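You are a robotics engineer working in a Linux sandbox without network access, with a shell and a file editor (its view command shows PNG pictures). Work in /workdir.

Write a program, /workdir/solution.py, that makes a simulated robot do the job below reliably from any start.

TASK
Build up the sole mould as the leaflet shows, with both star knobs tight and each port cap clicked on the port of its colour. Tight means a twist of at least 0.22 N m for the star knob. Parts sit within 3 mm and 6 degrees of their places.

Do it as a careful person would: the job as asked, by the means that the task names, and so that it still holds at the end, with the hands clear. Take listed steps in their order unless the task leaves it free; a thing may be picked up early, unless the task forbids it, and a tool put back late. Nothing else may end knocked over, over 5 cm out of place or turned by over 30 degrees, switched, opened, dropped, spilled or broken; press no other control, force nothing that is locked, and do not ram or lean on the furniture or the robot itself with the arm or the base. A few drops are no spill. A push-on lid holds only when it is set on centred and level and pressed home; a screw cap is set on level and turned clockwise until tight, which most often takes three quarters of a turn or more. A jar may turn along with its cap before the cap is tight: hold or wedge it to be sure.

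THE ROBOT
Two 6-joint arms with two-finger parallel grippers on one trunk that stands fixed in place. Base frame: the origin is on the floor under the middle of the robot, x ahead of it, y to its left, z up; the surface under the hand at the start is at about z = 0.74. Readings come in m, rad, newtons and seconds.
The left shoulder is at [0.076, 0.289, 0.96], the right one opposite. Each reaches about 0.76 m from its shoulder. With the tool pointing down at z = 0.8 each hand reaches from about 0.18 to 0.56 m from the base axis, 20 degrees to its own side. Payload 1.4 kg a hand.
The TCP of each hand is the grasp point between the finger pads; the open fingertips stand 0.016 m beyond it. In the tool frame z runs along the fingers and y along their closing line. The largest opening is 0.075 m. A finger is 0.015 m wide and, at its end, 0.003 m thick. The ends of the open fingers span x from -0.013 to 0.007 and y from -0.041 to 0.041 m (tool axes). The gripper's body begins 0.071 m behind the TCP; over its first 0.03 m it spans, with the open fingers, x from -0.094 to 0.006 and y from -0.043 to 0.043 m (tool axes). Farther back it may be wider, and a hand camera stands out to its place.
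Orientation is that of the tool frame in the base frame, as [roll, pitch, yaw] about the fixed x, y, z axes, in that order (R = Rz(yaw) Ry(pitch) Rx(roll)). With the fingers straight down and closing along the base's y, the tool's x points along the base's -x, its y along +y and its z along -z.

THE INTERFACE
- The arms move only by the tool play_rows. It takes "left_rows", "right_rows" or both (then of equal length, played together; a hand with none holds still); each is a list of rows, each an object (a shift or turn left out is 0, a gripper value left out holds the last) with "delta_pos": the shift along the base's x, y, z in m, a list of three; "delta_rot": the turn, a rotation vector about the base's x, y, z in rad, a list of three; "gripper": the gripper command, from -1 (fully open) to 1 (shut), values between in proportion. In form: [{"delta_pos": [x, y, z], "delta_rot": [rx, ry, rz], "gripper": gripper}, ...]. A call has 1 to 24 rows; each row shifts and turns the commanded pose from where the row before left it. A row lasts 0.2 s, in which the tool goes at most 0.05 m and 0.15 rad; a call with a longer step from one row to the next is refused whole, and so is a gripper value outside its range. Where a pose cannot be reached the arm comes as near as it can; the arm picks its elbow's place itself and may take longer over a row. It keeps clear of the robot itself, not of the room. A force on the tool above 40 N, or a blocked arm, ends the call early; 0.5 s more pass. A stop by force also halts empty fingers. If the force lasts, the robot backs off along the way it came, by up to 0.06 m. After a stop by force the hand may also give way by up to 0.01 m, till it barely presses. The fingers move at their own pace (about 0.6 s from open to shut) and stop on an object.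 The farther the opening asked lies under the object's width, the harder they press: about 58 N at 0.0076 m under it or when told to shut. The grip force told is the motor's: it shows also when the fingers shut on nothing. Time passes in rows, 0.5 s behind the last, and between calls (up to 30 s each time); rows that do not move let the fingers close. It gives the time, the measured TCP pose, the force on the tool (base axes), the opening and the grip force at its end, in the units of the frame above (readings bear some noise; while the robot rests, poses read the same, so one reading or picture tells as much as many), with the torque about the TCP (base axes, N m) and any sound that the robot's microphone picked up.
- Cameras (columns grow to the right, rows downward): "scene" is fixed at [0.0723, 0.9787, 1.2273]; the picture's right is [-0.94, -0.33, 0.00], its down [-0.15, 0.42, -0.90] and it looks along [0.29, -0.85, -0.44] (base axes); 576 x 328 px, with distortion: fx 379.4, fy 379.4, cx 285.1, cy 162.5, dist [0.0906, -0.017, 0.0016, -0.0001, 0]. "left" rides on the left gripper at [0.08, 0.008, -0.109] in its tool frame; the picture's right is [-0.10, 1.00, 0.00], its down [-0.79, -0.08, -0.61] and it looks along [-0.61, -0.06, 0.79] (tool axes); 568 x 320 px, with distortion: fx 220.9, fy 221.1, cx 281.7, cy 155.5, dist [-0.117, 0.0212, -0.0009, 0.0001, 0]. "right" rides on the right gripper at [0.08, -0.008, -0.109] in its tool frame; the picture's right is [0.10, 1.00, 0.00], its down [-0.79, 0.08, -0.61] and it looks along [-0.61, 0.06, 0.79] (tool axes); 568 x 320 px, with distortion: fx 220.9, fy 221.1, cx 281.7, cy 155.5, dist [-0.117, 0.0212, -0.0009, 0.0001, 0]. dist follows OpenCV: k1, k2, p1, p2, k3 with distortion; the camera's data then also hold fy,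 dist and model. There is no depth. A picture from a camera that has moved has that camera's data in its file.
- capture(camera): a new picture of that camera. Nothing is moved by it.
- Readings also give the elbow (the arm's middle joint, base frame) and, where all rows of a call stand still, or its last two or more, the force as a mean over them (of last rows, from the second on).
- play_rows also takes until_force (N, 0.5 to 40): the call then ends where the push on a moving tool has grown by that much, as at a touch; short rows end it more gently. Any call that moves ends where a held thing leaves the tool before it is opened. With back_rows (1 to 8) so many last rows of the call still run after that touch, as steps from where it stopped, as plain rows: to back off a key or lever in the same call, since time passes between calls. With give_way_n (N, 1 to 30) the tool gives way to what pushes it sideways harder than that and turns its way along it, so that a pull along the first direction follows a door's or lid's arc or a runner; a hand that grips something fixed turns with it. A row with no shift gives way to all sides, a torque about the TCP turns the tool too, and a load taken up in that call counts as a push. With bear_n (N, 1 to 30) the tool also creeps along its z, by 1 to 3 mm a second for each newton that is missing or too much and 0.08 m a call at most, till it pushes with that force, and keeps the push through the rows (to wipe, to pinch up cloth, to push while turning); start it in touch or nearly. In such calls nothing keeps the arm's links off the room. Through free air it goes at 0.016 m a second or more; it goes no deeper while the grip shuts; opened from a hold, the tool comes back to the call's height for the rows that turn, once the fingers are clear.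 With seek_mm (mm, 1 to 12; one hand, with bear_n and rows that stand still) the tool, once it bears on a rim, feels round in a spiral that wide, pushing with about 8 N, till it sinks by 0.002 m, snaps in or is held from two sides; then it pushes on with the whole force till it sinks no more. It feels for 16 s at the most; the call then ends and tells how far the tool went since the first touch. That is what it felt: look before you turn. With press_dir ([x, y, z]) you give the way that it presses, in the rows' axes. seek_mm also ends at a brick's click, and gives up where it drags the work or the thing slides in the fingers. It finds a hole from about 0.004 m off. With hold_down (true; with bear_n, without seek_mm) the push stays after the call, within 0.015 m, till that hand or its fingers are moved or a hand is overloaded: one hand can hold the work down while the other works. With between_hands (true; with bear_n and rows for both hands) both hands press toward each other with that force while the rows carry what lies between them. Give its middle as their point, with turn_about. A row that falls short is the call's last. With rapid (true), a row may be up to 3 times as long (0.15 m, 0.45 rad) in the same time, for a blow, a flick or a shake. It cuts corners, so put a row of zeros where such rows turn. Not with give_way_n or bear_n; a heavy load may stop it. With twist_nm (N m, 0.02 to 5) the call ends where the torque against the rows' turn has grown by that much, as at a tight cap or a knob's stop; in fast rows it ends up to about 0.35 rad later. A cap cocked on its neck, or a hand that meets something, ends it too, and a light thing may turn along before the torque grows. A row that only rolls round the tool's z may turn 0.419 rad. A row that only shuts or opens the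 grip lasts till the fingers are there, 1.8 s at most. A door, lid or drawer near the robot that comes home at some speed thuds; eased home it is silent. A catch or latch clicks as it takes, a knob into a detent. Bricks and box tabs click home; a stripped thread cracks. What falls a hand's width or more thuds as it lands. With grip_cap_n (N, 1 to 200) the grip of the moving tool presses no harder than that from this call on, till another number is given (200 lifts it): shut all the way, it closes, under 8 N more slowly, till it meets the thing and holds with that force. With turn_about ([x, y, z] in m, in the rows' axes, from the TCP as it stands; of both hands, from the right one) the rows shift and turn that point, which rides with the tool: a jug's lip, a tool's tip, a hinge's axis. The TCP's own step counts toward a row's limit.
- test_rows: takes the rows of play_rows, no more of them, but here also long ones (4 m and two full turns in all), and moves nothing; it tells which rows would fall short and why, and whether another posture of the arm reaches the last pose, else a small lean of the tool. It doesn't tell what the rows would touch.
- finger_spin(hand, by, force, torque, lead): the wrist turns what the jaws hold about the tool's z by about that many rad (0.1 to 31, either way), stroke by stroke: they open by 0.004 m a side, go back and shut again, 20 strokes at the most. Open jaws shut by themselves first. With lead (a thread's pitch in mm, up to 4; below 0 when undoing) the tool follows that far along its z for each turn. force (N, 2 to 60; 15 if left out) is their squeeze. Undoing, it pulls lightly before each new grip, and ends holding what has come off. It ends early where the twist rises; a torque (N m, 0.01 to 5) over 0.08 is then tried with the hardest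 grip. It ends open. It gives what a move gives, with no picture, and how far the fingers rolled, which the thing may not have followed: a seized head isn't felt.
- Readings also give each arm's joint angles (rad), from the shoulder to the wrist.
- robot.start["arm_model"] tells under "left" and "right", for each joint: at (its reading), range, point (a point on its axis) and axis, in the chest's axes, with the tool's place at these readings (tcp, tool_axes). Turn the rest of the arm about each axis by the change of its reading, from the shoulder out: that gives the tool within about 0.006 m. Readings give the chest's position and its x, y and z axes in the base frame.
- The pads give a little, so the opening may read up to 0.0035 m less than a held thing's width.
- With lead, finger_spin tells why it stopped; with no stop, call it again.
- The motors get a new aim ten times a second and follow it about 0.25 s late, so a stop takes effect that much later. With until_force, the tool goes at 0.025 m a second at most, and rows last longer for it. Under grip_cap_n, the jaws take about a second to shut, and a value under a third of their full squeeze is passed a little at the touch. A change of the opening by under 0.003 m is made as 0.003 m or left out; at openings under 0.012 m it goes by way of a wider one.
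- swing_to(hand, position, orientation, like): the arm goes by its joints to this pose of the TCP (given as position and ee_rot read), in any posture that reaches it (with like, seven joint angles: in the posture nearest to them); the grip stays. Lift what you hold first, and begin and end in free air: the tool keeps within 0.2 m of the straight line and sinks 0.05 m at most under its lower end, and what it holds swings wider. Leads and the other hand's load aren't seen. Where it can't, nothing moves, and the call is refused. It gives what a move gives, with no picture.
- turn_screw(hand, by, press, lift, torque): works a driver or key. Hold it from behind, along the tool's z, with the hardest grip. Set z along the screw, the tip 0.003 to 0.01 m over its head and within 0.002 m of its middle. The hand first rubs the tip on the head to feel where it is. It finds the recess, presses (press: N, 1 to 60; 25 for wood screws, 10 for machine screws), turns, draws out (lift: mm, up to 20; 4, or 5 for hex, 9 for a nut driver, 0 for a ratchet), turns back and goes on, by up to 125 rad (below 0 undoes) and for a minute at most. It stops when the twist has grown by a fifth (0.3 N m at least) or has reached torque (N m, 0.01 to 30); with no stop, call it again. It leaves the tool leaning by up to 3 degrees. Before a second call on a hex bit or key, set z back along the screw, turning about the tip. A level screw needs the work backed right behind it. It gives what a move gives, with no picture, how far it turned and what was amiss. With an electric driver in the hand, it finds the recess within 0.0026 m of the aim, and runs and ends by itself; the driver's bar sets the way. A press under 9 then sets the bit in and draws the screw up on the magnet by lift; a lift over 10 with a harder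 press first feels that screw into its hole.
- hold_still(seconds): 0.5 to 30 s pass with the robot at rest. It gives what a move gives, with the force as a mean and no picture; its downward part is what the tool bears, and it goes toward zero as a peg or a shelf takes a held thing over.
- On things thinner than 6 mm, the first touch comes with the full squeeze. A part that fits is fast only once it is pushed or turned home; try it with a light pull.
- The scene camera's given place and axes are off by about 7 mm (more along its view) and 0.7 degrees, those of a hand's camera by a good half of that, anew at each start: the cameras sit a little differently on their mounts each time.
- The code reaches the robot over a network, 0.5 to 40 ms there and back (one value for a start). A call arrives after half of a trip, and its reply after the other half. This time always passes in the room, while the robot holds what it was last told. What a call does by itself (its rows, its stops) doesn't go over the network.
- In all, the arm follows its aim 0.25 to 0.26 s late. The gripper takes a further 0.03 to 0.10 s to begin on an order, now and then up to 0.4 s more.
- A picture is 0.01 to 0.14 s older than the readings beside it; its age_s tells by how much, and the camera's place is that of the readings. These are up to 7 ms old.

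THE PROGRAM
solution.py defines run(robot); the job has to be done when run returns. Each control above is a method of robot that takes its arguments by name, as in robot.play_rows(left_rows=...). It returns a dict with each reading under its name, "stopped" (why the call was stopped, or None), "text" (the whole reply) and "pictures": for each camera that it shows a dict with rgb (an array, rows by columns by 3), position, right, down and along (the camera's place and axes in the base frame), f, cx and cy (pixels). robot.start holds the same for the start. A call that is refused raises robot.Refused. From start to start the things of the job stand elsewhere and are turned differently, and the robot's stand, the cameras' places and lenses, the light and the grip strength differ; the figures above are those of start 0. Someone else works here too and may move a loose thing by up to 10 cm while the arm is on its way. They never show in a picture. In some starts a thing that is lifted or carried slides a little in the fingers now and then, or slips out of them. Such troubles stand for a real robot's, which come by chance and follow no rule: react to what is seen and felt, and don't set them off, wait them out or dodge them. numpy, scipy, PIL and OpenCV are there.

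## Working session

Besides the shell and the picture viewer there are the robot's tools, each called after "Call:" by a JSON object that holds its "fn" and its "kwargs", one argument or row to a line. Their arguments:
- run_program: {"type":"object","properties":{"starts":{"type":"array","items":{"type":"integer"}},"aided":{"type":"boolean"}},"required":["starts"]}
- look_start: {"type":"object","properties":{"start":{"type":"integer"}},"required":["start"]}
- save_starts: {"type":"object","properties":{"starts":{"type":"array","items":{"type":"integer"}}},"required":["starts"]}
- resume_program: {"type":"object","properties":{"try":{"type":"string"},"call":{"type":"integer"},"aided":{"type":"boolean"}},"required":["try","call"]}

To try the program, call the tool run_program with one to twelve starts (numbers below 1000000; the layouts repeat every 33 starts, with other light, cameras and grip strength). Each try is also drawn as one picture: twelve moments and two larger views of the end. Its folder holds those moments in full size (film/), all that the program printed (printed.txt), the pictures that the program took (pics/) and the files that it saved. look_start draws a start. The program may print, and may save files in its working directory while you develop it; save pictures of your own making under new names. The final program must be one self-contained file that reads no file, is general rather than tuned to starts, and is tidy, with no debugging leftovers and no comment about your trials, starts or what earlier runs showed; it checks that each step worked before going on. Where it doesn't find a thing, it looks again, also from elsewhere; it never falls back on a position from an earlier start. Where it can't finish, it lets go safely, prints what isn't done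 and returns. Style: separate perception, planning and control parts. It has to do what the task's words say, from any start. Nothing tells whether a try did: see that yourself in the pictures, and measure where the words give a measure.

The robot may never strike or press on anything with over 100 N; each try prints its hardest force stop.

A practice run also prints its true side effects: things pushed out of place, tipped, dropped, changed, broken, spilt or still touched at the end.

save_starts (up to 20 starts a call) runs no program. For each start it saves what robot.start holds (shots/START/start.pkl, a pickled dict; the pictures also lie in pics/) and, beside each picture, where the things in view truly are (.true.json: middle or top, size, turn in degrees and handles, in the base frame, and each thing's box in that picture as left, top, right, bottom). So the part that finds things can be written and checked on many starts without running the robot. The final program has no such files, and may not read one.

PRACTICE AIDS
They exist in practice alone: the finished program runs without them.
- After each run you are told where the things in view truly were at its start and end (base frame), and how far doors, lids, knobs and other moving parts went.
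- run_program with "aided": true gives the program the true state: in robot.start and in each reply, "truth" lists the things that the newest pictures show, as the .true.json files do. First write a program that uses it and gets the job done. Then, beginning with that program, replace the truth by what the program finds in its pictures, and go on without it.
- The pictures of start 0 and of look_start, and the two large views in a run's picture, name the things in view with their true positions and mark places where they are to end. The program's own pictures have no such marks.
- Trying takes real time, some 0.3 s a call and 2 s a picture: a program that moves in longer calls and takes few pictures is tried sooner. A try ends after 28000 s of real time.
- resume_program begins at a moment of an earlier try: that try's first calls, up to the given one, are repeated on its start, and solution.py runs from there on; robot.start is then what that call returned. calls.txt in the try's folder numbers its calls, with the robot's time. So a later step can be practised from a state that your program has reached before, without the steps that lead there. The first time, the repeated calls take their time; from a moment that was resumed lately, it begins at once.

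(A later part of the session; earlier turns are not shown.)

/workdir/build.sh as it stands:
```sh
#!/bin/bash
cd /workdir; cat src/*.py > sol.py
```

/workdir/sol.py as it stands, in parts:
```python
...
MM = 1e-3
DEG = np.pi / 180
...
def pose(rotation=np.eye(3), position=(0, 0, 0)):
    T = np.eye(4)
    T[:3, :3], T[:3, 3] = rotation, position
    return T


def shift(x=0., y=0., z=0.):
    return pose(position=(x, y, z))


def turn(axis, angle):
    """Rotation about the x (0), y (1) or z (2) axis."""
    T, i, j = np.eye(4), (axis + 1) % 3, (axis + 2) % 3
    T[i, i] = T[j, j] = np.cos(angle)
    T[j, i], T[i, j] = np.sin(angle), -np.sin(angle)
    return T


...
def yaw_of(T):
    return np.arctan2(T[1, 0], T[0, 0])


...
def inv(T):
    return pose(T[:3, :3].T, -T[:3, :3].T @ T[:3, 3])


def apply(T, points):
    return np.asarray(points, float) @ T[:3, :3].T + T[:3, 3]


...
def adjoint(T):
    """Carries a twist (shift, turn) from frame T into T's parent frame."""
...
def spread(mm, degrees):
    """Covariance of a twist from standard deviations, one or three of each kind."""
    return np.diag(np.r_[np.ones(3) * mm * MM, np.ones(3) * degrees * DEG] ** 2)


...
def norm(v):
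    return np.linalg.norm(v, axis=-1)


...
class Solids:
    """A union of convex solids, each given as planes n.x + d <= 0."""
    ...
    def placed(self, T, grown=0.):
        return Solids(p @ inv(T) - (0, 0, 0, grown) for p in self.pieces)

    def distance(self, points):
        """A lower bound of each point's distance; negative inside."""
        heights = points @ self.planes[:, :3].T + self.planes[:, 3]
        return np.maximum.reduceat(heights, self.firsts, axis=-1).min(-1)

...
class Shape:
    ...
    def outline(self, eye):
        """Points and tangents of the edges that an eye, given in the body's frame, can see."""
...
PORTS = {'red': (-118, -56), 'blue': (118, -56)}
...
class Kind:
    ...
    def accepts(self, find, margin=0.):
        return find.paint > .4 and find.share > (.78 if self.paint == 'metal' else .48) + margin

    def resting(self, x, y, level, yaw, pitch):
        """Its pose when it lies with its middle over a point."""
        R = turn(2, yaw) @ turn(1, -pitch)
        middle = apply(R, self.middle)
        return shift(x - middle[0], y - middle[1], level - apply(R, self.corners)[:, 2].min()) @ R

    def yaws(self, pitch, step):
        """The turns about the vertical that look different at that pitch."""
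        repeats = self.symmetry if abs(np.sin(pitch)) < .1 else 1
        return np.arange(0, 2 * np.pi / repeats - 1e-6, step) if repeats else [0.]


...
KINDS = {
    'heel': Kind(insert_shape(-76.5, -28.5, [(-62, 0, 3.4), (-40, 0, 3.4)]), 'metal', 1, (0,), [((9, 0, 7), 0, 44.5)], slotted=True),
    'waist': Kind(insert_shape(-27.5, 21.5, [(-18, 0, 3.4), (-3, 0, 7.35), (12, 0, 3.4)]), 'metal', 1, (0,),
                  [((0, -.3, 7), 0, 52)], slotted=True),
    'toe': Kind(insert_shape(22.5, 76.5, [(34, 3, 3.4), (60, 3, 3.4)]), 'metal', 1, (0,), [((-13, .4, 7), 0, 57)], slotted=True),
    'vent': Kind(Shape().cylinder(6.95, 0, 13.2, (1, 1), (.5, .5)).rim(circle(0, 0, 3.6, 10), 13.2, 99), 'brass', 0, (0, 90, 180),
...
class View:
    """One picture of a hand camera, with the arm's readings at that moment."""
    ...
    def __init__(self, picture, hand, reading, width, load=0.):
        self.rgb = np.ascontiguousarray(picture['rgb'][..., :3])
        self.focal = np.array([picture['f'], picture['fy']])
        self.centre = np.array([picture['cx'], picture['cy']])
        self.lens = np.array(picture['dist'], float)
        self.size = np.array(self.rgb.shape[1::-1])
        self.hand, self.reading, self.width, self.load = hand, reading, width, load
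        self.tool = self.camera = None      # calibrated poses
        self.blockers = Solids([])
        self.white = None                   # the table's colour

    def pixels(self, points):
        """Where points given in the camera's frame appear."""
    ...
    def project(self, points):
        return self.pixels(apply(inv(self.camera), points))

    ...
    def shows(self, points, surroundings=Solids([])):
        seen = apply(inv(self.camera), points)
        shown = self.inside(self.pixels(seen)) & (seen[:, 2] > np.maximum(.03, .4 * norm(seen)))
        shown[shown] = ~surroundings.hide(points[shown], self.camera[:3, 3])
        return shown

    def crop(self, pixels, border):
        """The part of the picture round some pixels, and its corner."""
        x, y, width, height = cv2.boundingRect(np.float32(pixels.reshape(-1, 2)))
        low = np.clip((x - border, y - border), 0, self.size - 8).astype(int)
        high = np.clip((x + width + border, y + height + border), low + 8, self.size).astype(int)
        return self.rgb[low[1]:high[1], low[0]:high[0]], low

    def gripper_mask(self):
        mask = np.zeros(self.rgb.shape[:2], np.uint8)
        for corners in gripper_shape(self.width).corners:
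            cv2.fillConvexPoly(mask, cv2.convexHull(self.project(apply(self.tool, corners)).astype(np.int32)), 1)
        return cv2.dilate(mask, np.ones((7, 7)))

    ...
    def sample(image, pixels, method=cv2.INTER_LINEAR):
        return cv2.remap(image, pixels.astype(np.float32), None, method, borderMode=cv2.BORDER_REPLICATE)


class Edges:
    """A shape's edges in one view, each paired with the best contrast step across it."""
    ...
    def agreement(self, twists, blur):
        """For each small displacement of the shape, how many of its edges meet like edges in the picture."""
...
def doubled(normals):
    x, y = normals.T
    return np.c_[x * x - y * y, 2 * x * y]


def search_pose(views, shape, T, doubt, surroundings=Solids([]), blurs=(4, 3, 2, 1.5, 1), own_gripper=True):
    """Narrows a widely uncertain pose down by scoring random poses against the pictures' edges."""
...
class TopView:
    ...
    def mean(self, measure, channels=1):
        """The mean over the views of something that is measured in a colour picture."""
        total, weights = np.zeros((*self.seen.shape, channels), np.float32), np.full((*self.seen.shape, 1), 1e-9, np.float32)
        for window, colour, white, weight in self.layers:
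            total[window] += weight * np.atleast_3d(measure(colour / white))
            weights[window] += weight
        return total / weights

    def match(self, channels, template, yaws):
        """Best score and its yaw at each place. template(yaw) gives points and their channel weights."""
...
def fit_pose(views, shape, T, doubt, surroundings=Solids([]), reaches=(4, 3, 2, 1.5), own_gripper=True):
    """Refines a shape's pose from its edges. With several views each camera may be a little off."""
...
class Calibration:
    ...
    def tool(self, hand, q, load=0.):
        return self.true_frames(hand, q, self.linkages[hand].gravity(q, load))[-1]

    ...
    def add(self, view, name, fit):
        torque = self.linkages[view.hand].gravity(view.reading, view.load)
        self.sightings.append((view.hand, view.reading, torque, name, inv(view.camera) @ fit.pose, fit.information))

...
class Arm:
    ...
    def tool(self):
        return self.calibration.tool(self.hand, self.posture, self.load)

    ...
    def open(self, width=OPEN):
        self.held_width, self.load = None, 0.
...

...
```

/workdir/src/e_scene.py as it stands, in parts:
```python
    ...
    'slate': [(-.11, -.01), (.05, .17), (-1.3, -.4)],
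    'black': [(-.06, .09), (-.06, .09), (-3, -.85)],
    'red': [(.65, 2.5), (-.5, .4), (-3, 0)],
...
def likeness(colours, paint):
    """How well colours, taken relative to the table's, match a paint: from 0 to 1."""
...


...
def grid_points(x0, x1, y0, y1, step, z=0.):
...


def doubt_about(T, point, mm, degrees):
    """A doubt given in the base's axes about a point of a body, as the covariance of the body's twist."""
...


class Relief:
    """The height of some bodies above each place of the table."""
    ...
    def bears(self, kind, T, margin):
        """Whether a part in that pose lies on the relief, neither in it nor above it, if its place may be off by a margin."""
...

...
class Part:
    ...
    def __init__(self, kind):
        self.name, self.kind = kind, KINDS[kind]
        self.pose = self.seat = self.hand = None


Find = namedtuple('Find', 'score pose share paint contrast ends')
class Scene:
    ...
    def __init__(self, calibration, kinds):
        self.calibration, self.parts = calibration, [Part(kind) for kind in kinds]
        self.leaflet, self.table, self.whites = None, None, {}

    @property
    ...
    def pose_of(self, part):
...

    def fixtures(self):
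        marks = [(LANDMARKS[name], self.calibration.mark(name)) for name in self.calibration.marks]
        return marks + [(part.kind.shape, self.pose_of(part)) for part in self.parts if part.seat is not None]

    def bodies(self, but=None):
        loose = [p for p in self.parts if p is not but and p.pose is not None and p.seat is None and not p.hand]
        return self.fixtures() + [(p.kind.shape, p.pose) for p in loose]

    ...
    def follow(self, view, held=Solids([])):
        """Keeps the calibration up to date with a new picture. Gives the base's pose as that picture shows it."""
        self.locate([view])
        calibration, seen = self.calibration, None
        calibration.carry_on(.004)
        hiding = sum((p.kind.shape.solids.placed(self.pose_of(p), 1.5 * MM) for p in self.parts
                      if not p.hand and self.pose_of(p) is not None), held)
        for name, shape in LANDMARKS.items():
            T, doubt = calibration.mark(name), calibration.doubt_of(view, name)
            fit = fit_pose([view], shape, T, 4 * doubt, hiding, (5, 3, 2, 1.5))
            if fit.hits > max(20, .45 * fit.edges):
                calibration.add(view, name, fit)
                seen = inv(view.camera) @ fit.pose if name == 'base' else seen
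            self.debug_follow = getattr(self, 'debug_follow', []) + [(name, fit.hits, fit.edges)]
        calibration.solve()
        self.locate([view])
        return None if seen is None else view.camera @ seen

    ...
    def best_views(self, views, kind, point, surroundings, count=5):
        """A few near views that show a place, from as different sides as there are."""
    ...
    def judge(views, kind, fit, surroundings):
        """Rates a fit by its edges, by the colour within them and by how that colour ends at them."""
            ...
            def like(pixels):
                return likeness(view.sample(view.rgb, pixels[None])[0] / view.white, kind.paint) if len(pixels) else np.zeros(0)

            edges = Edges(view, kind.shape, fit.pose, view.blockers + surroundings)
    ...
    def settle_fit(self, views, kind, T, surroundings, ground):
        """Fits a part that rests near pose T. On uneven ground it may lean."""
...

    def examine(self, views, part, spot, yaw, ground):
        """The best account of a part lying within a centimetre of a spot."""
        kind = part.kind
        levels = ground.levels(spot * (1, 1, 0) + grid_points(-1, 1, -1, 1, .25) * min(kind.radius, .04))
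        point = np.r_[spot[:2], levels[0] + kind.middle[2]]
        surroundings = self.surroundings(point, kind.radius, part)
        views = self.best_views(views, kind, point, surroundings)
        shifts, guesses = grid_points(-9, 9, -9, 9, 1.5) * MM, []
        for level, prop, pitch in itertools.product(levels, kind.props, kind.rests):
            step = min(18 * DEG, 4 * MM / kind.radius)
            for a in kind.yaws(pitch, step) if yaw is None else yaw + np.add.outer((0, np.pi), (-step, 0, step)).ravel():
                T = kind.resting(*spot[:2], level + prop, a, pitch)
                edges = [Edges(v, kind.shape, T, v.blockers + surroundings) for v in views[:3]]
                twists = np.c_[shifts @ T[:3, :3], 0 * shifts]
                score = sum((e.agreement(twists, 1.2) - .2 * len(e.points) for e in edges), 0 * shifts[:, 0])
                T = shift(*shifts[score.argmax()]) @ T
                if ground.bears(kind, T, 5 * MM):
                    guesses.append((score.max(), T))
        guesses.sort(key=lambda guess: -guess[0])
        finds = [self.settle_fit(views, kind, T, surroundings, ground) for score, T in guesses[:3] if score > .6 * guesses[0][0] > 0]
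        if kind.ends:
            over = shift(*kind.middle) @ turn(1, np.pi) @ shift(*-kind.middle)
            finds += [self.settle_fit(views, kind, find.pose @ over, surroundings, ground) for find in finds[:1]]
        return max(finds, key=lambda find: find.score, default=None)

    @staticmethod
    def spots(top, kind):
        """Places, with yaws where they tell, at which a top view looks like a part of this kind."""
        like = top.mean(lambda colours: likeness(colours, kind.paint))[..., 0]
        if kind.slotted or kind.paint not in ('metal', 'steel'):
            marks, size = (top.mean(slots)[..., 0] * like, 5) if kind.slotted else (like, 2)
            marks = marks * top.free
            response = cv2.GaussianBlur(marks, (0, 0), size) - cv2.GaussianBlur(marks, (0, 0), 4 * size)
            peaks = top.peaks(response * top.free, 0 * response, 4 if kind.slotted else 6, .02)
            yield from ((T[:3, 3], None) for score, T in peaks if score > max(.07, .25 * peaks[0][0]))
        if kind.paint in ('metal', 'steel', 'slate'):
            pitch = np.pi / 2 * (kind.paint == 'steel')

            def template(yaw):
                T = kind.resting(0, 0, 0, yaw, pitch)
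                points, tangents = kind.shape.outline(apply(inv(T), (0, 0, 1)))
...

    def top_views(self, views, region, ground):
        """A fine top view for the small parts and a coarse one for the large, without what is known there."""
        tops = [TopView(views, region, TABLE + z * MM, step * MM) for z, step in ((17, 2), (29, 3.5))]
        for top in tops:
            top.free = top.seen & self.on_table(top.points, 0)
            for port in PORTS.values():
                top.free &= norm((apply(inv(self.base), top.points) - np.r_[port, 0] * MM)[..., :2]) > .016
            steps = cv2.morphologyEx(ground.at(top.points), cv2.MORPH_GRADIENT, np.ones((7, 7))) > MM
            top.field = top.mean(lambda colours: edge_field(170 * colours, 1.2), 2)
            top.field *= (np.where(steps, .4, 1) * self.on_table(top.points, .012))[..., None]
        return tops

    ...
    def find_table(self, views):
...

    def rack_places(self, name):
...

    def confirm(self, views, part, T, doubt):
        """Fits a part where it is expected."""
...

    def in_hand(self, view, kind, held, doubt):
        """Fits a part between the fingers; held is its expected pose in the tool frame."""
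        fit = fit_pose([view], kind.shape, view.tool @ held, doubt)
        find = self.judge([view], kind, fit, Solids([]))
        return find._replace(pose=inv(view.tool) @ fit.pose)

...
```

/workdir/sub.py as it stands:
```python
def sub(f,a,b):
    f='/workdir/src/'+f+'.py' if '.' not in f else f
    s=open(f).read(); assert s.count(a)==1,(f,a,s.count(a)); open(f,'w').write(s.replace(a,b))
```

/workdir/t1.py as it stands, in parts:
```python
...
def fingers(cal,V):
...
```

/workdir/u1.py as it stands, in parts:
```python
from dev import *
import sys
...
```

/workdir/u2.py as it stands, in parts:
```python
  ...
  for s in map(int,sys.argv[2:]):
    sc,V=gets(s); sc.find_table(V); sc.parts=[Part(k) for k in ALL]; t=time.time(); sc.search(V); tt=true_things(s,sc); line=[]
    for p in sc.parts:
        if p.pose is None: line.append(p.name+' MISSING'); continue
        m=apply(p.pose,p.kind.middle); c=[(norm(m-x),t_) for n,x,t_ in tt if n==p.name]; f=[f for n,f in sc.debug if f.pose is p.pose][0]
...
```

View /workdir/v/a.png

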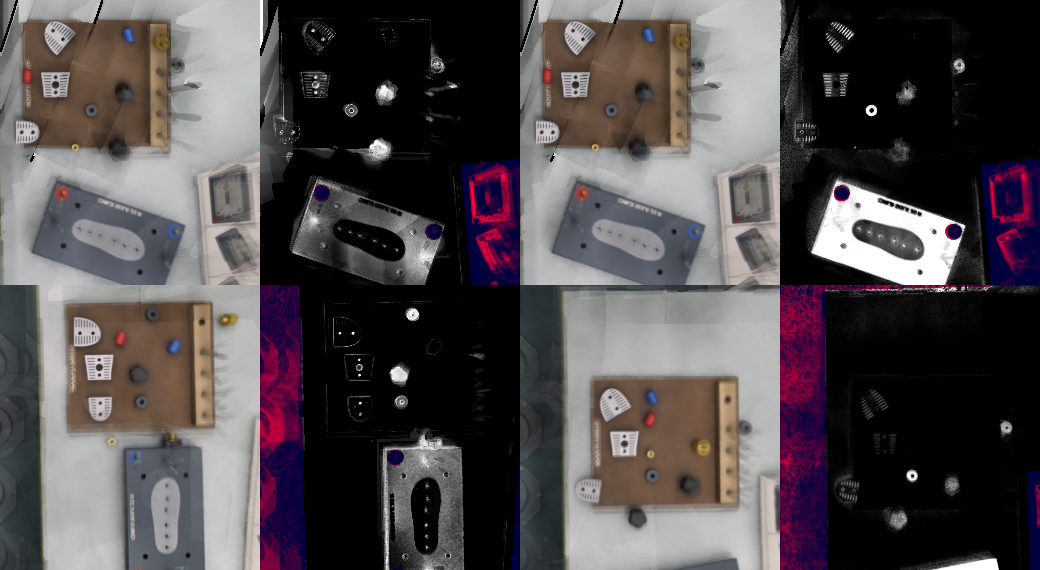

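```bash
cd /workdir && export OMP_NUM_THREADS=1 OPENBLAS_NUM_THREADS=1; python - <<'EOF'
from sub import sub
s=open('src/e_scene.py').read()
a=s.index("    def examine(self"); b=s.index("    def top_views(")
s=s[:a]+'''    def examine(self, views, part, spot, yaw, ground):
        """The best account of a part lying within a centimetre or so of a spot."""
        kind = part.kind
        levels = ground.levels(spot * (1, 1, 0) + grid_points(-1, 1, -1, 1, .25) * min(kind.radius, .04))
        point = np.r_[spot[:2], levels[0] + kind.middle[2]]
        surroundings = self.surroundings(point, kind.radius, part)
        views = self.best_views(views, kind, point, surroundings)
        probes = [Probe(view, kind, point, surroundings) for view in views[:3]]
        shifts, step, guesses = grid_points(-12, 12, -12, 12, 1.5) * MM, min(18 * DEG, 4 * MM / kind.radius), []
        shifts = shifts[norm(shifts) < 13.5 * MM]
        for level, prop, pitch in itertools.product(levels if views else [], kind.props, kind.rests):
            for a in kind.yaws(pitch, step) if yaw is None else yaw + np.add.outer((0, np.pi), (-step, 0, step)).ravel():
                T = kind.resting(*spot[:2], level + prop, a, pitch)
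                score = sum(probe.scores(T, shifts) for probe in probes)
                T = shift(*shifts[score.argmax()]) @ T
                if ground.bears(kind, T, 6 * MM):
                    guesses.append((score.max(), pitch, T))
        guesses.sort(key=lambda guess: -guess[0])
        guesses = guesses[:2] + [g for g in guesses[2:] if kind.symmetry == 1 or g[1] not in (guesses[0][1], guesses[1][1])][:1]
        finds = [self.settle_fit(views, kind, T, surroundings, ground) for score, _, T in guesses if score > .6 * guesses[0][0] > 0]
        if kind.ends:
            over = shift(*kind.middle) @ turn(1, np.pi) @ shift(*-kind.middle)
            finds += [self.settle_fit(views, kind, find.pose @ over, surroundings, ground) for find in finds[:1]]
        return max(finds, key=lambda find: find.score, default=None)

    @staticmethod
    def spots(top, kind, free):
        """Places, with yaws where they tell, at which a top view looks like a part of this kind."""
        like = top.mean(lambda colours: likeness(colours, kind.paint))[..., 0]
        if kind.slotted or kind.paint not in ('metal', 'steel'):
            marks = top.mean(slots)[..., 0] * like * free if kind.slotted else like * free
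            size = .3 * kind.radius / top.step
            response = cv2.GaussianBlur(marks, (0, 0), size) - cv2.GaussianBlur(marks, (0, 0), 4 * size)
            peaks = top.peaks(response * free, 0 * response, 4 if kind.slotted else 6, .02)
            yield from ((T[:3, 3], None) for score, T in peaks if score > max(.07, .25 * peaks[0][0]))
        if kind.paint in ('metal', 'steel', 'slate'):
            pitch = np.pi / 2 * (kind.paint == 'steel')

            def template(yaw):
                T = kind.resting(0, 0, 0, yaw, pitch)
                points, tangents = kind.shape.outline(apply(inv(T), (0, 0, 1)))
                edges = np.c_[-doubled((tangents @ T[:3, :3].T)[:, :2]), np.zeros(len(points))] / len(points)
                return apply(T, np.vstack([points, kind.body])), np.vstack([edges, [(0, 0, .2 / len(kind.body))] * len(kind.body)])

            channels = np.dstack([top.field * top.free[..., None], like])
            score, yaw = top.match(channels, template, kind.yaws(pitch, 2 * top.step / kind.radius))
            yield from ((T[:3, 3], yaw_of(T) if kind.symmetry else None)
                        for score, T in top.peaks(score * free, yaw, 3, .02) if score > .35)

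'''+s[b:]
a=s.index("    def in_hand(self")
s=s[:a]+'''    def in_hand(self, view, kind, held, contact, doubt):
        """Fits a part between the fingers. held is its expected pose in the tool frame, and it is gripped at contact."""
        T, A = view.tool @ held, adjoint(inv(held) @ shift(*contact))
        steady = self.judge([view], kind, fit_pose([view], kind.shape, T, A @ doubt @ A.T), Solids([]))
        if steady.share < .85:
            fall = np.r_[view.tool[2, :3] * (1, 0, 1) * 5 * MM, 0, 0, 0]
            doubt = A @ (spread(np.array([2, .3, 2]), np.array([1, 7, 1.5])) + np.outer(fall, fall)) @ A.T
            T = search_pose([view], kind.shape, T, doubt, blurs=(3, 2, 1.5, 1))
            slid = self.judge([view], kind, fit_pose([view], kind.shape, T, doubt / 9, reaches=(3, 2, 1.5)), Solids([]))
            if slid.share > max(steady.share + .18, .55) and slid.paint > .8 * steady.paint:
                steady = slid
        return steady._replace(pose=inv(view.tool) @ steady.pose)

    def on_seat(self, view, part, seat, up_to):
        """Fits a part that stands on its seat or straight above it. Gives the find and its height over the seat."""
        seat = (self.base if view.base is None else view.base) @ seat
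        surroundings = self.surroundings(seat[:3, 3], part.kind.radius, part)
        finds = [self.judge([view], part.kind, fit_pose([view], part.kind.shape, shift(z=z) @ seat, spread(np.array([.3, .3, 1]), .5),
                                                        surroundings, (2, 1.5)), surroundings)
                 for z in np.arange(0, up_to, 2.5 * MM)]
        find = max(finds, key=lambda find: find.score)
        return find, find.pose[2, 3] - seat[2, 3]

    def gone(self, views):
        """The loose parts whose places these pictures show bare."""
        for part in self.parts:
            if part.pose is not None and part.seat is None and not part.hand:
                points, likes = apply(part.pose, part.kind.body), []
                for view in views:
                    if norm(view.camera[:3, 3] - points[0]) < .3 and view.shows(points, view.blockers).all():
                        if view.shows(points, self.surroundings(points.mean(0), .05, part)).mean() > .7:
                            likes.append(likeness(view.colours(view.project(points)), part.kind.paint).mean())
                if likes and max(likes) < .1:
                    yield part

    def taken(self, kind, T, but=None):
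        """Whether something else is known to be there."""
        points = apply(T, kind.body)
        others = [(p.kind, self.pose_of(p)) for p in self.parts if p is not but and not p.hand and self.pose_of(p) is not None]
        return any((other.shape.solids.placed(U).distance(points) < 0).mean() > .25
                   or (kind.shape.solids.placed(T).distance(apply(U, other.body)) < 0).mean() > .25 for other, U in others)

    def search(self, views, region=REGION):
        """Looks in some pictures for all parts whose place is not known, for the large ones first."""
        ground = Relief(self.fixtures())
        tops = self.top_views(views, region, ground)
        self.debug = []
        for name, kind in sorted(KINDS.items(), key=lambda item: -np.ptp(item[1].corners[:, :2])):
            missing = [p for p in self.parts if p.name == name and self.pose_of(p) is None and not p.hand]
            top, tried = tops[int(kind.radius > .05)], []
            self.cover(tops)
            if missing:
                self.assign(missing, [self.confirm(views, missing[0], T, doubt_about(T, (0, 0, 0), (1.5, 1.5, .4), (1.5, 1.5, 1)))
                                      for T in self.rack_places(name)])
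            for area in (~top.mould, top.mould):
                for spot, yaw in self.spots(top, kind, top.free & area) if missing else []:
                    good = [f for _, f in tried if f and kind.accepts(f, .1) and not self.taken(kind, f.pose)]
                    if yaw is not None and len(good) >= len(missing):
                        break
                    if not any(norm((apply(f.pose, kind.middle) - spot)[:2]) < .012 for f in good):
                        tried.append((spot, self.examine(views, missing[0], spot, yaw, ground)))
                self.assign(missing, [find for _, find in tried])
            tried.sort(key=lambda t: -t[1].share * t[1].paint if t[1] else -.15)
            self.hints[name] = [(apply(f.pose, kind.middle), yaw_of(f.pose)) if f and f.paint > .3 else (spot, None)
                                for spot, f in tried if not f or not self.taken(kind, f.pose)][:3 * bool(missing)]

    def cover(self, tops):
        """Takes the places of the known parts out of the search."""
        for part, top in itertools.product(self.parts, tops):
            if self.pose_of(part) is not None and part.seat is None and not part.hand:
                middle = apply(part.pose, part.kind.middle)
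                near = top.free & (norm(top.points - middle) < part.kind.radius + .02)
                top.free[near] = part.kind.shape.solids.placed(part.pose).distance(top.points[near] * (1, 1, 0) + middle * (0, 0, 1)) > 2 * MM

    def assign(self, missing, finds):
        """Gives the best finds to the missing parts of a kind, and takes those off the list."""
        self.debug += [(missing[0].name, f) for f in finds if f and missing]
        for find in sorted(filter(None, finds), key=lambda find: -find.share * min(find.paint, .7) * (1 + find.contrast)):
            if missing and missing[0].kind.accepts(find) and not self.taken(missing[0].kind, find.pose):
                missing.pop().lay(find.pose)
'''
open('src/e_scene.py','w').write(s)
sub('e_scene','''            for port in PORTS.values():
                top.free &= norm((apply(inv(self.base), top.points) - np.r_[port, 0] * MM)[..., :2]) > .016
''','''            on_base = apply(inv(self.base), top.points)[..., :2] / MM
            top.mould = (abs(on_base) < (141, 81)).all(-1)
            for port in PORTS.values():
                top.free &= norm(on_base - port) > 16
''')
sub('e_scene','''        self.pose = self.seat = self.hand = None

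''','''        self.pose = self.seat = self.hand = self.spot = None

    def lay(self, T):
        self.pose, self.spot = T, apply(T, self.kind.middle)


class Probe:
    """Scores many places of a part at once against one picture, by its edges and its paint."""

    def __init__(self, view, kind, point, surroundings):
        self.view, self.kind, self.blockers = view, kind, view.blockers + surroundings
        reach = np.array(list(itertools.product((-1, 1), repeat=3))) * (kind.radius + .015)
        image, self.corner = view.crop(view.project(point + reach), 2)
        self.paint = np.float32(likeness(image / view.white, kind.paint))

    def scores(self, T, shifts):
        edges = Edges(self.view, self.kind.shape, T, self.blockers)
        body = apply(T, self.kind.body[::1 + len(self.kind.body) // 14])
        body = body[self.view.shows(body, self.blockers)]
        if not len(body):
            return np.zeros(len(shifts))
        paint = View.sample(self.paint, self.view.project(body + shifts[:, None]) - self.corner).mean(1)
        return (edges.agreement(np.c_[shifts @ T[:3, :3], 0 * shifts], 1.2) - .2 * len(edges.points)) * paint

''')
sub('e_scene',"self.leaflet, self.table, self.whites = None, None, {}","self.leaflet, self.table, self.whites = None, None, {}\n        self.hints = {}     # by kind of part: places and yaws at which a closer look may find a missing one")
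sub('e_scene','''                return likeness(view.sample(view.rgb, pixels[None])[0] / view.white, kind.paint) if len(pixels) else np.zeros(0)
''','''                return likeness(view.colours(pixels), kind.paint)
''')
sub('e_scene',"(-3, -.85)]","(-3, -.7)]")
sub('e_scene',"            self.debug_follow = getattr(self, 'debug_follow', []) + [(name, fit.hits, fit.edges)]\n","")
sub('e_scene',"return marks + [(part.kind.shape, self.pose_of(part)) for part in self.parts if part.seat is not None]","return marks + [(p.kind.shape, self.pose_of(p)) for p in self.parts if p.seat is not None and p is not but]")
sub('e_scene',"def fixtures(self):","def fixtures(self, but=None):")
sub('e_scene',"return self.fixtures() + [(p.kind","return self.fixtures(but) + [(p.kind")
sub('d_vision','''    def gripper_mask(self):''','''    def colours(self, pixels):
        """The colours at some pixels, relative to the table's."""
        return self.sample(self.rgb, pixels[None])[0] / self.white if len(pixels) else np.zeros((0, 3))

    def gripper_mask(self):''')
sub('d_vision',"self.white = None                   # the table's colour","self.white = None                   # the table's colour\n        self.base = None                    # the base's pose as this picture alone shows it")
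sub('u2.py',"sc.find_table(V);","sc.hints={}; sc.find_table(V);")
sub('u2.py',"line.append(p.name+' MISSING')","line.append(p.name+' MISSING hints '+str([round(min(norm(h[0][:2]-x[:2]) for n,x,_ in tt if n==p.name)*1e3) for h in sc.hints[p.name]]))")
EOF
./build.sh;  (python u2.py - 0 5 15 18 2 6) > v/o1.txt 2>&1 & (python u2.py - 17 23 26 29 31 32) > v/o2.txt 2>&1; wait; grep -hv leaflet v/o1.txt v/o2.txt
```

```text
0 30s heel 2.3 79 82 46 | collar MISSING hints [306, 276, 322] 
   false: vent 61 57 81; toe 45 89 49; inner ring 44 82 40;
5 33s plate MISSING hints [2, 2, 2] | colla 2.9/tilt23(24) 77 84 58 
   false: plate 76 96 47; plate 76 96 47; plate 66 96 41;
15 29s toe 2.1 83 99 67 | sprue 2.2/tilt90(90) 69 92 67 
   false: vent 60 42 78; vent 53 50 49; toe 39 98 46;
18 29s  
   false: vent 49 22 49; toe 44 96 51; toe 43 96 51;
2 27s heel 3.3/tilt15(15) 81 96 50 
   false: toe 49 99 49; toe 49 99 61; toe 47 99 61;
6 28s sprue 2.1/tilt90(90) 70 99 47 
   false: toe 52 98 41; toe 50 97 49; vent 49 35 64;
17 23s sprue 9.0/tilt90(90) 64 95 76 | knob 4.7/tilt93(90) 64 72 29 
   false: vent 51 42 43; toe 51 97 66; vent 51 81 79;
23 27s heel 2.4/tilt14(14) 79 97 44 | vent 3.1/tilt180(180) 78 98 96 
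   false: vent 61 36 63; heel 46 27 29; toe 45 95 41;
26 21s sprue 1.4/tilt180(180) 80 98 65 | knob 2.4/tilt90(90) 71 83 51 
   false: outer ring 71 78 73; vent 51 95 91; toe 49 96 49;
29 26s colla 3.3/tilt38(40) 79 89 73 
   false: outer ring 69 86 77; toe 48 97 58; plate 47 96 43;
31 35s heel MISSING hints [2, 1, 1] 
   false: heel 71 97 45; heel 71 97 45; heel 69 98 46;
32 25s outer 3.3/tilt3(4) 90 99 34 
   false: outer ring 73 84 58; toe 55 96 47; vent 52 44 23;
```

```bash
cd /workdir; ls; ls src runs; wc -l src/*.py; cat build.sh; cat src/a_geometry.py src/b_robot.py
```

```text
__pycache__
b0.pkl
b1_1.pkl
b1_2.2.pkl
base_rect.png
build.sh
cal_008_start15.pkl
cal_008_start18.pkl
cal_008_start5.pkl
dev.py
devrun.py
ef.py
geo.py
kin.py
kv.py
m1.py
m10.py
m11.py
m12.py
m13.py
m14.py
m15.py
m16.py
m2.py
m3.py
m4.py
m5.py
m6.py
m7.py
m8.py
m9.py
mont.py
pics
plt.py
runs
shots
sol.py
solution.py
src
start0
sub.py
t1.py
t2.py
t3.py
t4.py
t5.py
u1.py
u2.py
u3.py
u4.py
up.py
v
w1.py
w2.py
w3.py
w4.py
w5.py
w6.py
w7.py
w8.py
w9.py
runs:
002_start1
004_start0
005_start33
006_start0
007_start0
008_start15
008_start18
008_start5
009_start15
010_start0
010_start5
011_start0
012_start17
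012_start2
012_start23
012_start26
012_start29
012_start31
012_start32
012_start6
013_start0
014_start0
014_start33
015_start0
015_start26
016_start0
017_start0
018_start2
018_start5
019_start0

src:
a_geometry.py
b_robot.py
c_mould.py
d_vision.py
e_scene.py
f_planning.py
g_control.py
h_job.py
   159 src/a_geometry.py
   178 src/b_robot.py
   196 src/c_mould.py
   340 src/d_vision.py
   512 src/e_scene.py
   230 src/f_planning.py
   137 src/g_control.py
   221 src/h_job.py
  1973 total
#!/bin/bash
cd /workdir; cat src/*.py > sol.py
"""Builds up the sole mould with two arms and their hand cameras.

The file has five parts: geometry, models (robot and mould), perception, planning and control,
followed by the job itself. Lengths are metres unless multiplied by MM; poses are 4x4 matrices.
"""
import copy
import functools
import itertools
from collections import namedtuple

import cv2
import numpy as np
from scipy.interpolate import CubicSpline
from scipy.spatial import ConvexHull
from scipy.spatial.transform import Rotation

MM = 1e-3
DEG = np.pi / 180
HANDS = ('left', 'right')
TABLE = 0.74


class Trouble(Exception):
    """A step did not work out."""


# ======================================================================================
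# Geometry
# ======================================================================================

def pose(rotation=np.eye(3), position=(0, 0, 0)):
    T = np.eye(4)
    T[:3, :3], T[:3, 3] = rotation, position
    return T


def shift(x=0., y=0., z=0.):
    return pose(position=(x, y, z))


def turn(axis, angle):
    """Rotation about the x (0), y (1) or z (2) axis."""
    T, i, j = np.eye(4), (axis + 1) % 3, (axis + 2) % 3
    T[i, i] = T[j, j] = np.cos(angle)
    T[j, i], T[i, j] = np.sin(angle), -np.sin(angle)
    return T


def flat(x, y, z, yaw):
    return shift(x, y, z) @ turn(2, yaw)


def yaw_of(T):
    return np.arctan2(T[1, 0], T[0, 0])


def lean_of(T):
    """Angle between a frame's z axis and the vertical."""
    return np.arccos(np.clip(T[2, 2], -1, 1))


def inv(T):
    return pose(T[:3, :3].T, -T[:3, :3].T @ T[:3, 3])


def apply(T, points):
    return np.asarray(points, float) @ T[:3, :3].T + T[:3, 3]


def from_twist(v):
    return pose(cv2.Rodrigues(np.array(v[3:], float))[0], v[:3])


def to_twist(T):
    return np.r_[T[:3, 3], Rotation.from_matrix(T[:3, :3]).as_rotvec()]


def adjoint(T):
    """Carries a twist (shift, turn) from frame T into T's parent frame."""
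    R, (x, y, z) = T[:3, :3], T[:3, 3]
    A = np.zeros((6, 6))
    A[:3, :3] = A[3:, 3:] = R
    A[:3, 3:] = np.array([[0, -z, y], [z, 0, -x], [-y, x, 0]]) @ R
    return A


def difference(goal, T):
    """Shift and rotation vector, both in the parent's axes, that take T to goal."""
    return np.r_[goal[:3, 3] - T[:3, 3], to_twist(goal @ inv(T))[3:]]


def displaced(T, step):
    """The inverse of difference()."""
    return pose(from_twist(step)[:3, :3] @ T[:3, :3], T[:3, 3] + step[:3])


def spread(mm, degrees):
    """Covariance of a twist from standard deviations, one or three of each kind."""
    return np.diag(np.r_[np.ones(3) * mm * MM, np.ones(3) * degrees * DEG] ** 2)


def unit(v):
    return v / (np.linalg.norm(v, axis=-1, keepdims=True) + 1e-12)


def norm(v):
    return np.linalg.norm(v, axis=-1)


def circle(x, y, radius, n=16):
    a = np.arange(n) * 2 * np.pi / n
    return np.c_[x + radius * np.cos(a), y + radius * np.sin(a)]


def box(x0, x1, y0, y1):
    return np.array([(x0, y0), (x1, y0), (x1, y1), (x0, y1)], float)


def along(points, step, closed=True):
    """Points about one step apart on a polyline, with their tangents."""
    points = np.asarray(points, float)
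    ends = np.roll(points, -1, 0) if closed else points[1:]
    samples = [(a + (b - a) * (k + .5) / n, unit(b - a)) for a, b in zip(points, ends)
               for n in [max(1, round(norm(b - a) / step))] for k in range(n)]
    return np.array([s[0] for s in samples]), np.array([s[1] for s in samples])


class Solids:
    """A union of convex solids, each given as planes n.x + d <= 0."""

    def __init__(self, pieces):
        self.pieces = list(pieces)
        self.planes = np.vstack(self.pieces) if self.pieces else np.array([[0, 0, 1, 1e3]])
        self.firsts = np.cumsum([0] + [len(p) for p in self.pieces[:-1]])

    def __add__(self, other):
        return Solids(self.pieces + other.pieces)

    def placed(self, T, grown=0.):
        return Solids(p @ inv(T) - (0, 0, 0, grown) for p in self.pieces)

    def distance(self, points):
        """A lower bound of each point's distance; negative inside."""
        heights = points @ self.planes[:, :3].T + self.planes[:, 3]
        return np.maximum.reduceat(heights, self.firsts, axis=-1).min(-1)

    def hide(self, points, eye):
        """Whether the straight way from each point to the eye passes through a solid."""
        here = points @ self.planes[:, :3].T + self.planes[:, 3]
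        rate = self.planes @ np.r_[eye, 1] - here + 1e-12
        crossing = -here / rate
        enters = np.maximum.reduceat(np.where(rate < 0, crossing, 0), self.firsts, axis=1)
        leaves = np.minimum.reduceat(np.where(rate > 0, crossing, 1), self.firsts, axis=1)
        return (np.maximum(enters, 0) < np.minimum(leaves, 1)).any(1)


def hull(points):
    """The planes of the convex hull of some points."""
    return np.unique(ConvexHull(points).equations.round(7), axis=0)


# ======================================================================================
# Models
# ======================================================================================

class Shape:
    """A rigid body: solids for clearance and occlusion, edges for fitting. Built in mm."""

    def __init__(self):
        self.solids = Solids([])
        self.corners = []
        self.edges = np.zeros((0, 13))      # point, tangent, both face normals, crease shows
        self.barrels = []                   # x, y, radius, bottom, top of round sides

    def solid(self, corners):
        self.corners.append(np.array(corners) * MM)
        self.solids += Solids([hull(self.corners[-1])])
        return self

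    def edge(self, points, tangents, one, other, crease):
        n = len(points)
        faces = [np.broadcast_to(f, (n, 3)) for f in (one, other)]
        self.edges = np.vstack([self.edges, np.c_[points * MM, tangents, *faces, np.full(n, crease)]])
        return self

    def rim(self, outline, z, step, up=1, crease=True, closed=True):
        """The edge of a level face; the outline runs anticlockwise round the material."""
        points, tangents = along(np.c_[outline, np.full(len(outline), z)], step, closed)
        return self.edge(points, tangents, (0, 0, up), np.cross(tangents, (0, 0, 1)), crease)

    def hole(self, x, y, radius, z, up=1):
        return self.rim(circle(x, y, radius * 1.035, 12)[::-1], z, 99, up)

    def block(self, outline, bottom, top):
        return self.solid([(*p, z) for p in outline for z in (bottom, top)])

    def prism(self, outline, bottom, top, step, crease=True):
        self.rim(outline, top, step, 1, crease).rim(outline, bottom, step, -1, crease)
        return self.block(outline, bottom, top)

    def cylinder(self, radius, bottom, top, lower=(0, 0), upper=(0, 0), x=0, y=0):
        """A cylinder whose ends may be chamfered, each by a width and a height."""
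        profile = [(0, bottom), (radius - lower[0], bottom), (radius, bottom + lower[1]),
                   (radius, top - upper[1]), (radius - upper[0], top), (0, top)]
        profile = np.array(list(dict.fromkeys(profile)), float)
        normals, ring = unit(np.diff(profile, axis=0))[:, ::-1] * (1, -1), circle(0, 0, 1, 8 + 2 * int(radius))
        for (r, z), *faces in zip(profile[1:-1], normals, normals[1:]):
            self.edge(np.c_[r * ring + (x, y), z + 0 * ring[:, 0]], np.c_[ring[:, ::-1] * (-1, 1), 0 * ring[:, 0]],
                      *(np.c_[out * ring, up + 0 * ring[:, 0]] for out, up in faces), False)
        self.barrels.append(np.array([x, y, radius, bottom + lower[1], top - upper[1]]) * MM)
        return self.solid([(*p, z) for r, z in profile[1:-1] for p in circle(x, y, r, 10)])

    def outline(self, eye):
        """Points and tangents of the edges that an eye, given in the body's frame, can see."""
        e = self.edges
        one, other = (((eye - e[:, :3]) * e[:, k:k + 3]).sum(1) > 0 for k in (6, 9))
        rows = [e[(one != other) | (one & other & (e[:, 12] > 0)), :6]]
        for x, y, radius, bottom, top in self.barrels:
            away = eye[:2] - (x, y)
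            if norm(away) > 1.5 * radius:
                n = max(1, int((top - bottom) / (3 * MM)))
                for side in (-1, 1):
                    a = np.arctan2(away[1], away[0]) + side * np.arccos(radius / norm(away))
                    rows.append([(x + radius * np.cos(a), y + radius * np.sin(a),
                                  bottom + (top - bottom) * (k + .5) / n, 0, 0, 1) for k in range(n)])
        rows = np.vstack(rows)
        rows = rows[~self.solids.placed(np.eye(4), -0.5 * MM).hide(rows[:, :3], eye)]
        return rows[:, :3], rows[:, 3:]


# Sections of a finger in the tool frame: z, back x, front x, thickness (mm).
FINGER = np.array([(15.7, -4.4, 6.5, 2.8), (8.2, -11.4, 6.9, 4.2), (0, -18.4, 7, 5.5), (-10, -27, 7, 7.6),
                   (-20, -37, 7.3, 10.7), (-32, -49, 7.3, 15.9), (-45, -63, 7, 21.7), (-57, -97, 7, 24.4),
                   (-71, -97, 7, 24.4)])
PALM = box(-94, 8, -55, 55), -105, -66
OPEN = 75 * MM


def gripper_shape(width):
    """Fingers and palm at an opening, with the finger edges that the hand's camera sees."""
    shape, half = Shape(), width / MM / 2
    for side in (-1, 1):
        for a, b in ((0, 3), (3, 6), (6, 7), (7, 8)):
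            shape.solid([(x, side * (half + t), z) for z, back, front, thick in FINGER[[a, b]]
                         for x in (back, front) for t in (0, thick)])
        outer = [(6.9, 3.1, 14), (6.8, 4.6, 6), (7.2, 5.8, -2), (6.5, 7.6, -10), (7.4, 10.7, -20),
                 (7.3, 15.9, -32), (7, 21.7, -45)]
        inner = [(2.7, 0, 15.8), (-4.4, 0, 15.7), (-11.4, 0, 8.2), (-18.4, 0, -.1), (-24.1, 0, -11.4)]
        for line in (outer, inner, [(6.8, .6, 15.4), (6.9, 2.5, 15.4)]):
            points = (np.array(line) + (0, half, 0)) * (1, side, 1)
            shape.edge(*along(points, 3, False), (1, 0, 0), (1, 0, 0), True)
    return shape.block(*PALM)


@functools.lru_cache(32)
def gripper_skin(width):
    """Points on the fingers, the palm, the wrist and the camera, dense enough to test clearance with."""
    points = []
    for z in (15.7, 12, 8, 4, 0, -5, -10, -16, -23, -30, -37, -45, -51, -57, -68):
        back, front, thick = (np.interp(-z, -FINGER[:, 0], FINGER[:, k]) for k in (1, 2, 3))
        corners = [(back, 0), (front, 0), (front, thick), (back, thick * (1 if z < -50 else .6))]
        section = np.vstack([corners, along(corners, 14)[0]]) + (0, width / MM / 2)
        points += [(x, side * y, z) for x, y in section for side in (-1, 1)]
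    points += [(x, y, -66) for x in np.linspace(-98, 10, 10) for y in np.linspace(-55, 55, 10)]
    points += [(*p, z) for p in along(box(-100, 14, -58, 58), 16)[0] for z in (-85, -105)]
    points += [(*p, z) for p in circle(-44, 0, 40, 14) for z in (-130, -160, -190)]
    points += [(x, y, z) for x, z in ((72, -112), (80, -106), (89, -100), (97, -109), (105, -120), (86, -136), (50, -116),
                                      (30, -116)) for y in (-22, -11, 0, 11, 22)]
    return np.array(points) * MM


class Linkage:
    """The nominal kinematics of one arm, in six joint angles."""
    AXES = (2, 1, 1, 1, 0, 2)
    LINKS = [shift(), shift(.02), shift(z=.264), shift(-.06, 0, .245), shift(z=.0741), shift()]
    TOOL = shift(.0444, 0, .1662)
    MASSES = ((1, (0, 0, .13), 1.2), (2, (-.05, 0, .13), 1.), (3, (0, 0, .04), .45),
              (4, (0, 0, .02), .4), (5, (0, 0, .07), .7))
    LOW = np.array([-1.9, -1.1, .5, -1.5, -1.3, -2.02])
    HIGH = np.array([1.9, 2., 2.85, 1.5, 1.3, 2.02])
    EASE = np.array([.3, .3, .45, .1, .3, .15])

    def __init__(self, hand, chest):
        self.origin = np.array(chest) + (.06, .3 if hand == 'left' else -.3, 0)

    def frames(self, q):
        """The frame of every joint, then that of the tool."""
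        frames = [shift(*self.origin)]
        for link, axis, angle in zip(self.LINKS, self.AXES, q):
            frames.append(frames[-1] @ link @ turn(axis, angle))
        return frames[1:] + [frames[-1] @ self.TOOL]

    def twists(self, frames):
        """What each joint's turning does, as columns in the base frame."""
        axes = np.array([F[:3, a] for F, a in zip(frames, self.AXES)])
        return np.c_[np.cross([F[:3, 3] for F in frames[:6]], axes), axes].T

    def gravity(self, q, load):
        """The joint torques that the arm's weight and a load at the TCP cause."""
        frames = self.frames(q)
        twists, torque = self.twists(frames), np.zeros(6)
        for k, centre, mass in self.MASSES + ((6, (0, 0, 0), load),):
            x, y, _ = apply(frames[k], centre)
            torque[:k + 1] += np.array([0, 0, -1, -y, x, 0]) @ twists[:, :k + 1] * 9.81 * mass
        return torque

    def angles(self, T):
        """Joint angles for one tool pose or a stack of them, limits aside; NaN out of reach."""
        R = T[..., :3, :3]
        x, y, z = np.moveaxis(T[..., :3, 3] - R @ self.TOOL[:3, 3] - self.origin, -1, 0)
        q0 = np.arctan2(y, x)
        radial = np.cos(q0)[..., None] * R[..., 0, :] + np.sin(q0)[..., None] * R[..., 1, :]
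        across = np.cos(q0)[..., None] * R[..., 1, :] - np.sin(q0)[..., None] * R[..., 0, :]
        pitch = np.arctan2(radial[..., 2], R[..., 2, 2]) % (2 * np.pi)
        upper, fore, wrist = self.LINKS[2][2, 3], self.LINKS[3][:3, 3], self.LINKS[4][2, 3]
        out = np.hypot(x, y) - self.LINKS[1][0, 3] - wrist * np.sin(pitch)
        up = z - wrist * np.cos(pitch)
        c = (out ** 2 + up ** 2 - upper ** 2 - fore @ fore) / (2 * upper * norm(fore))
        bend = np.arccos(np.where(abs(c) <= 1, c, np.nan))
        q1 = np.arctan2(out, up) - np.arctan2(norm(fore) * np.sin(bend), upper + norm(fore) * c)
        q2 = bend - np.arctan2(fore[0], fore[2])
        return np.stack([q0, q1, q2, pitch - q1 - q2, -np.arcsin(np.clip(across[..., 2], -1, 1)),
                         np.arctan2(across[..., 0], across[..., 1])], -1)

    def strain(self, q):
        """A cost for postures near a joint's limit or near full stretch; infinite beyond."""
        room = np.minimum(q - self.LOW, self.HIGH - q)
        cost = (np.maximum(1 - room / self.EASE, 0) ** 2).sum(-1)
        return np.where((room > 0).all(-1), cost, np.inf)


def tool_pose(position, yaw=0., tilt=0., roll=0.):
    """Fingers down, the camera towards the robot at yaw 0; tilt points them away from the camera."""
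    return flat(*position, yaw) @ turn(1, np.pi - tilt) @ turn(0, roll)


PLATFORM = Shape().block(box(-150, 170, -460, 460), 800, 872).block(box(-150, 115, -365, 365), 872, 1060)
```

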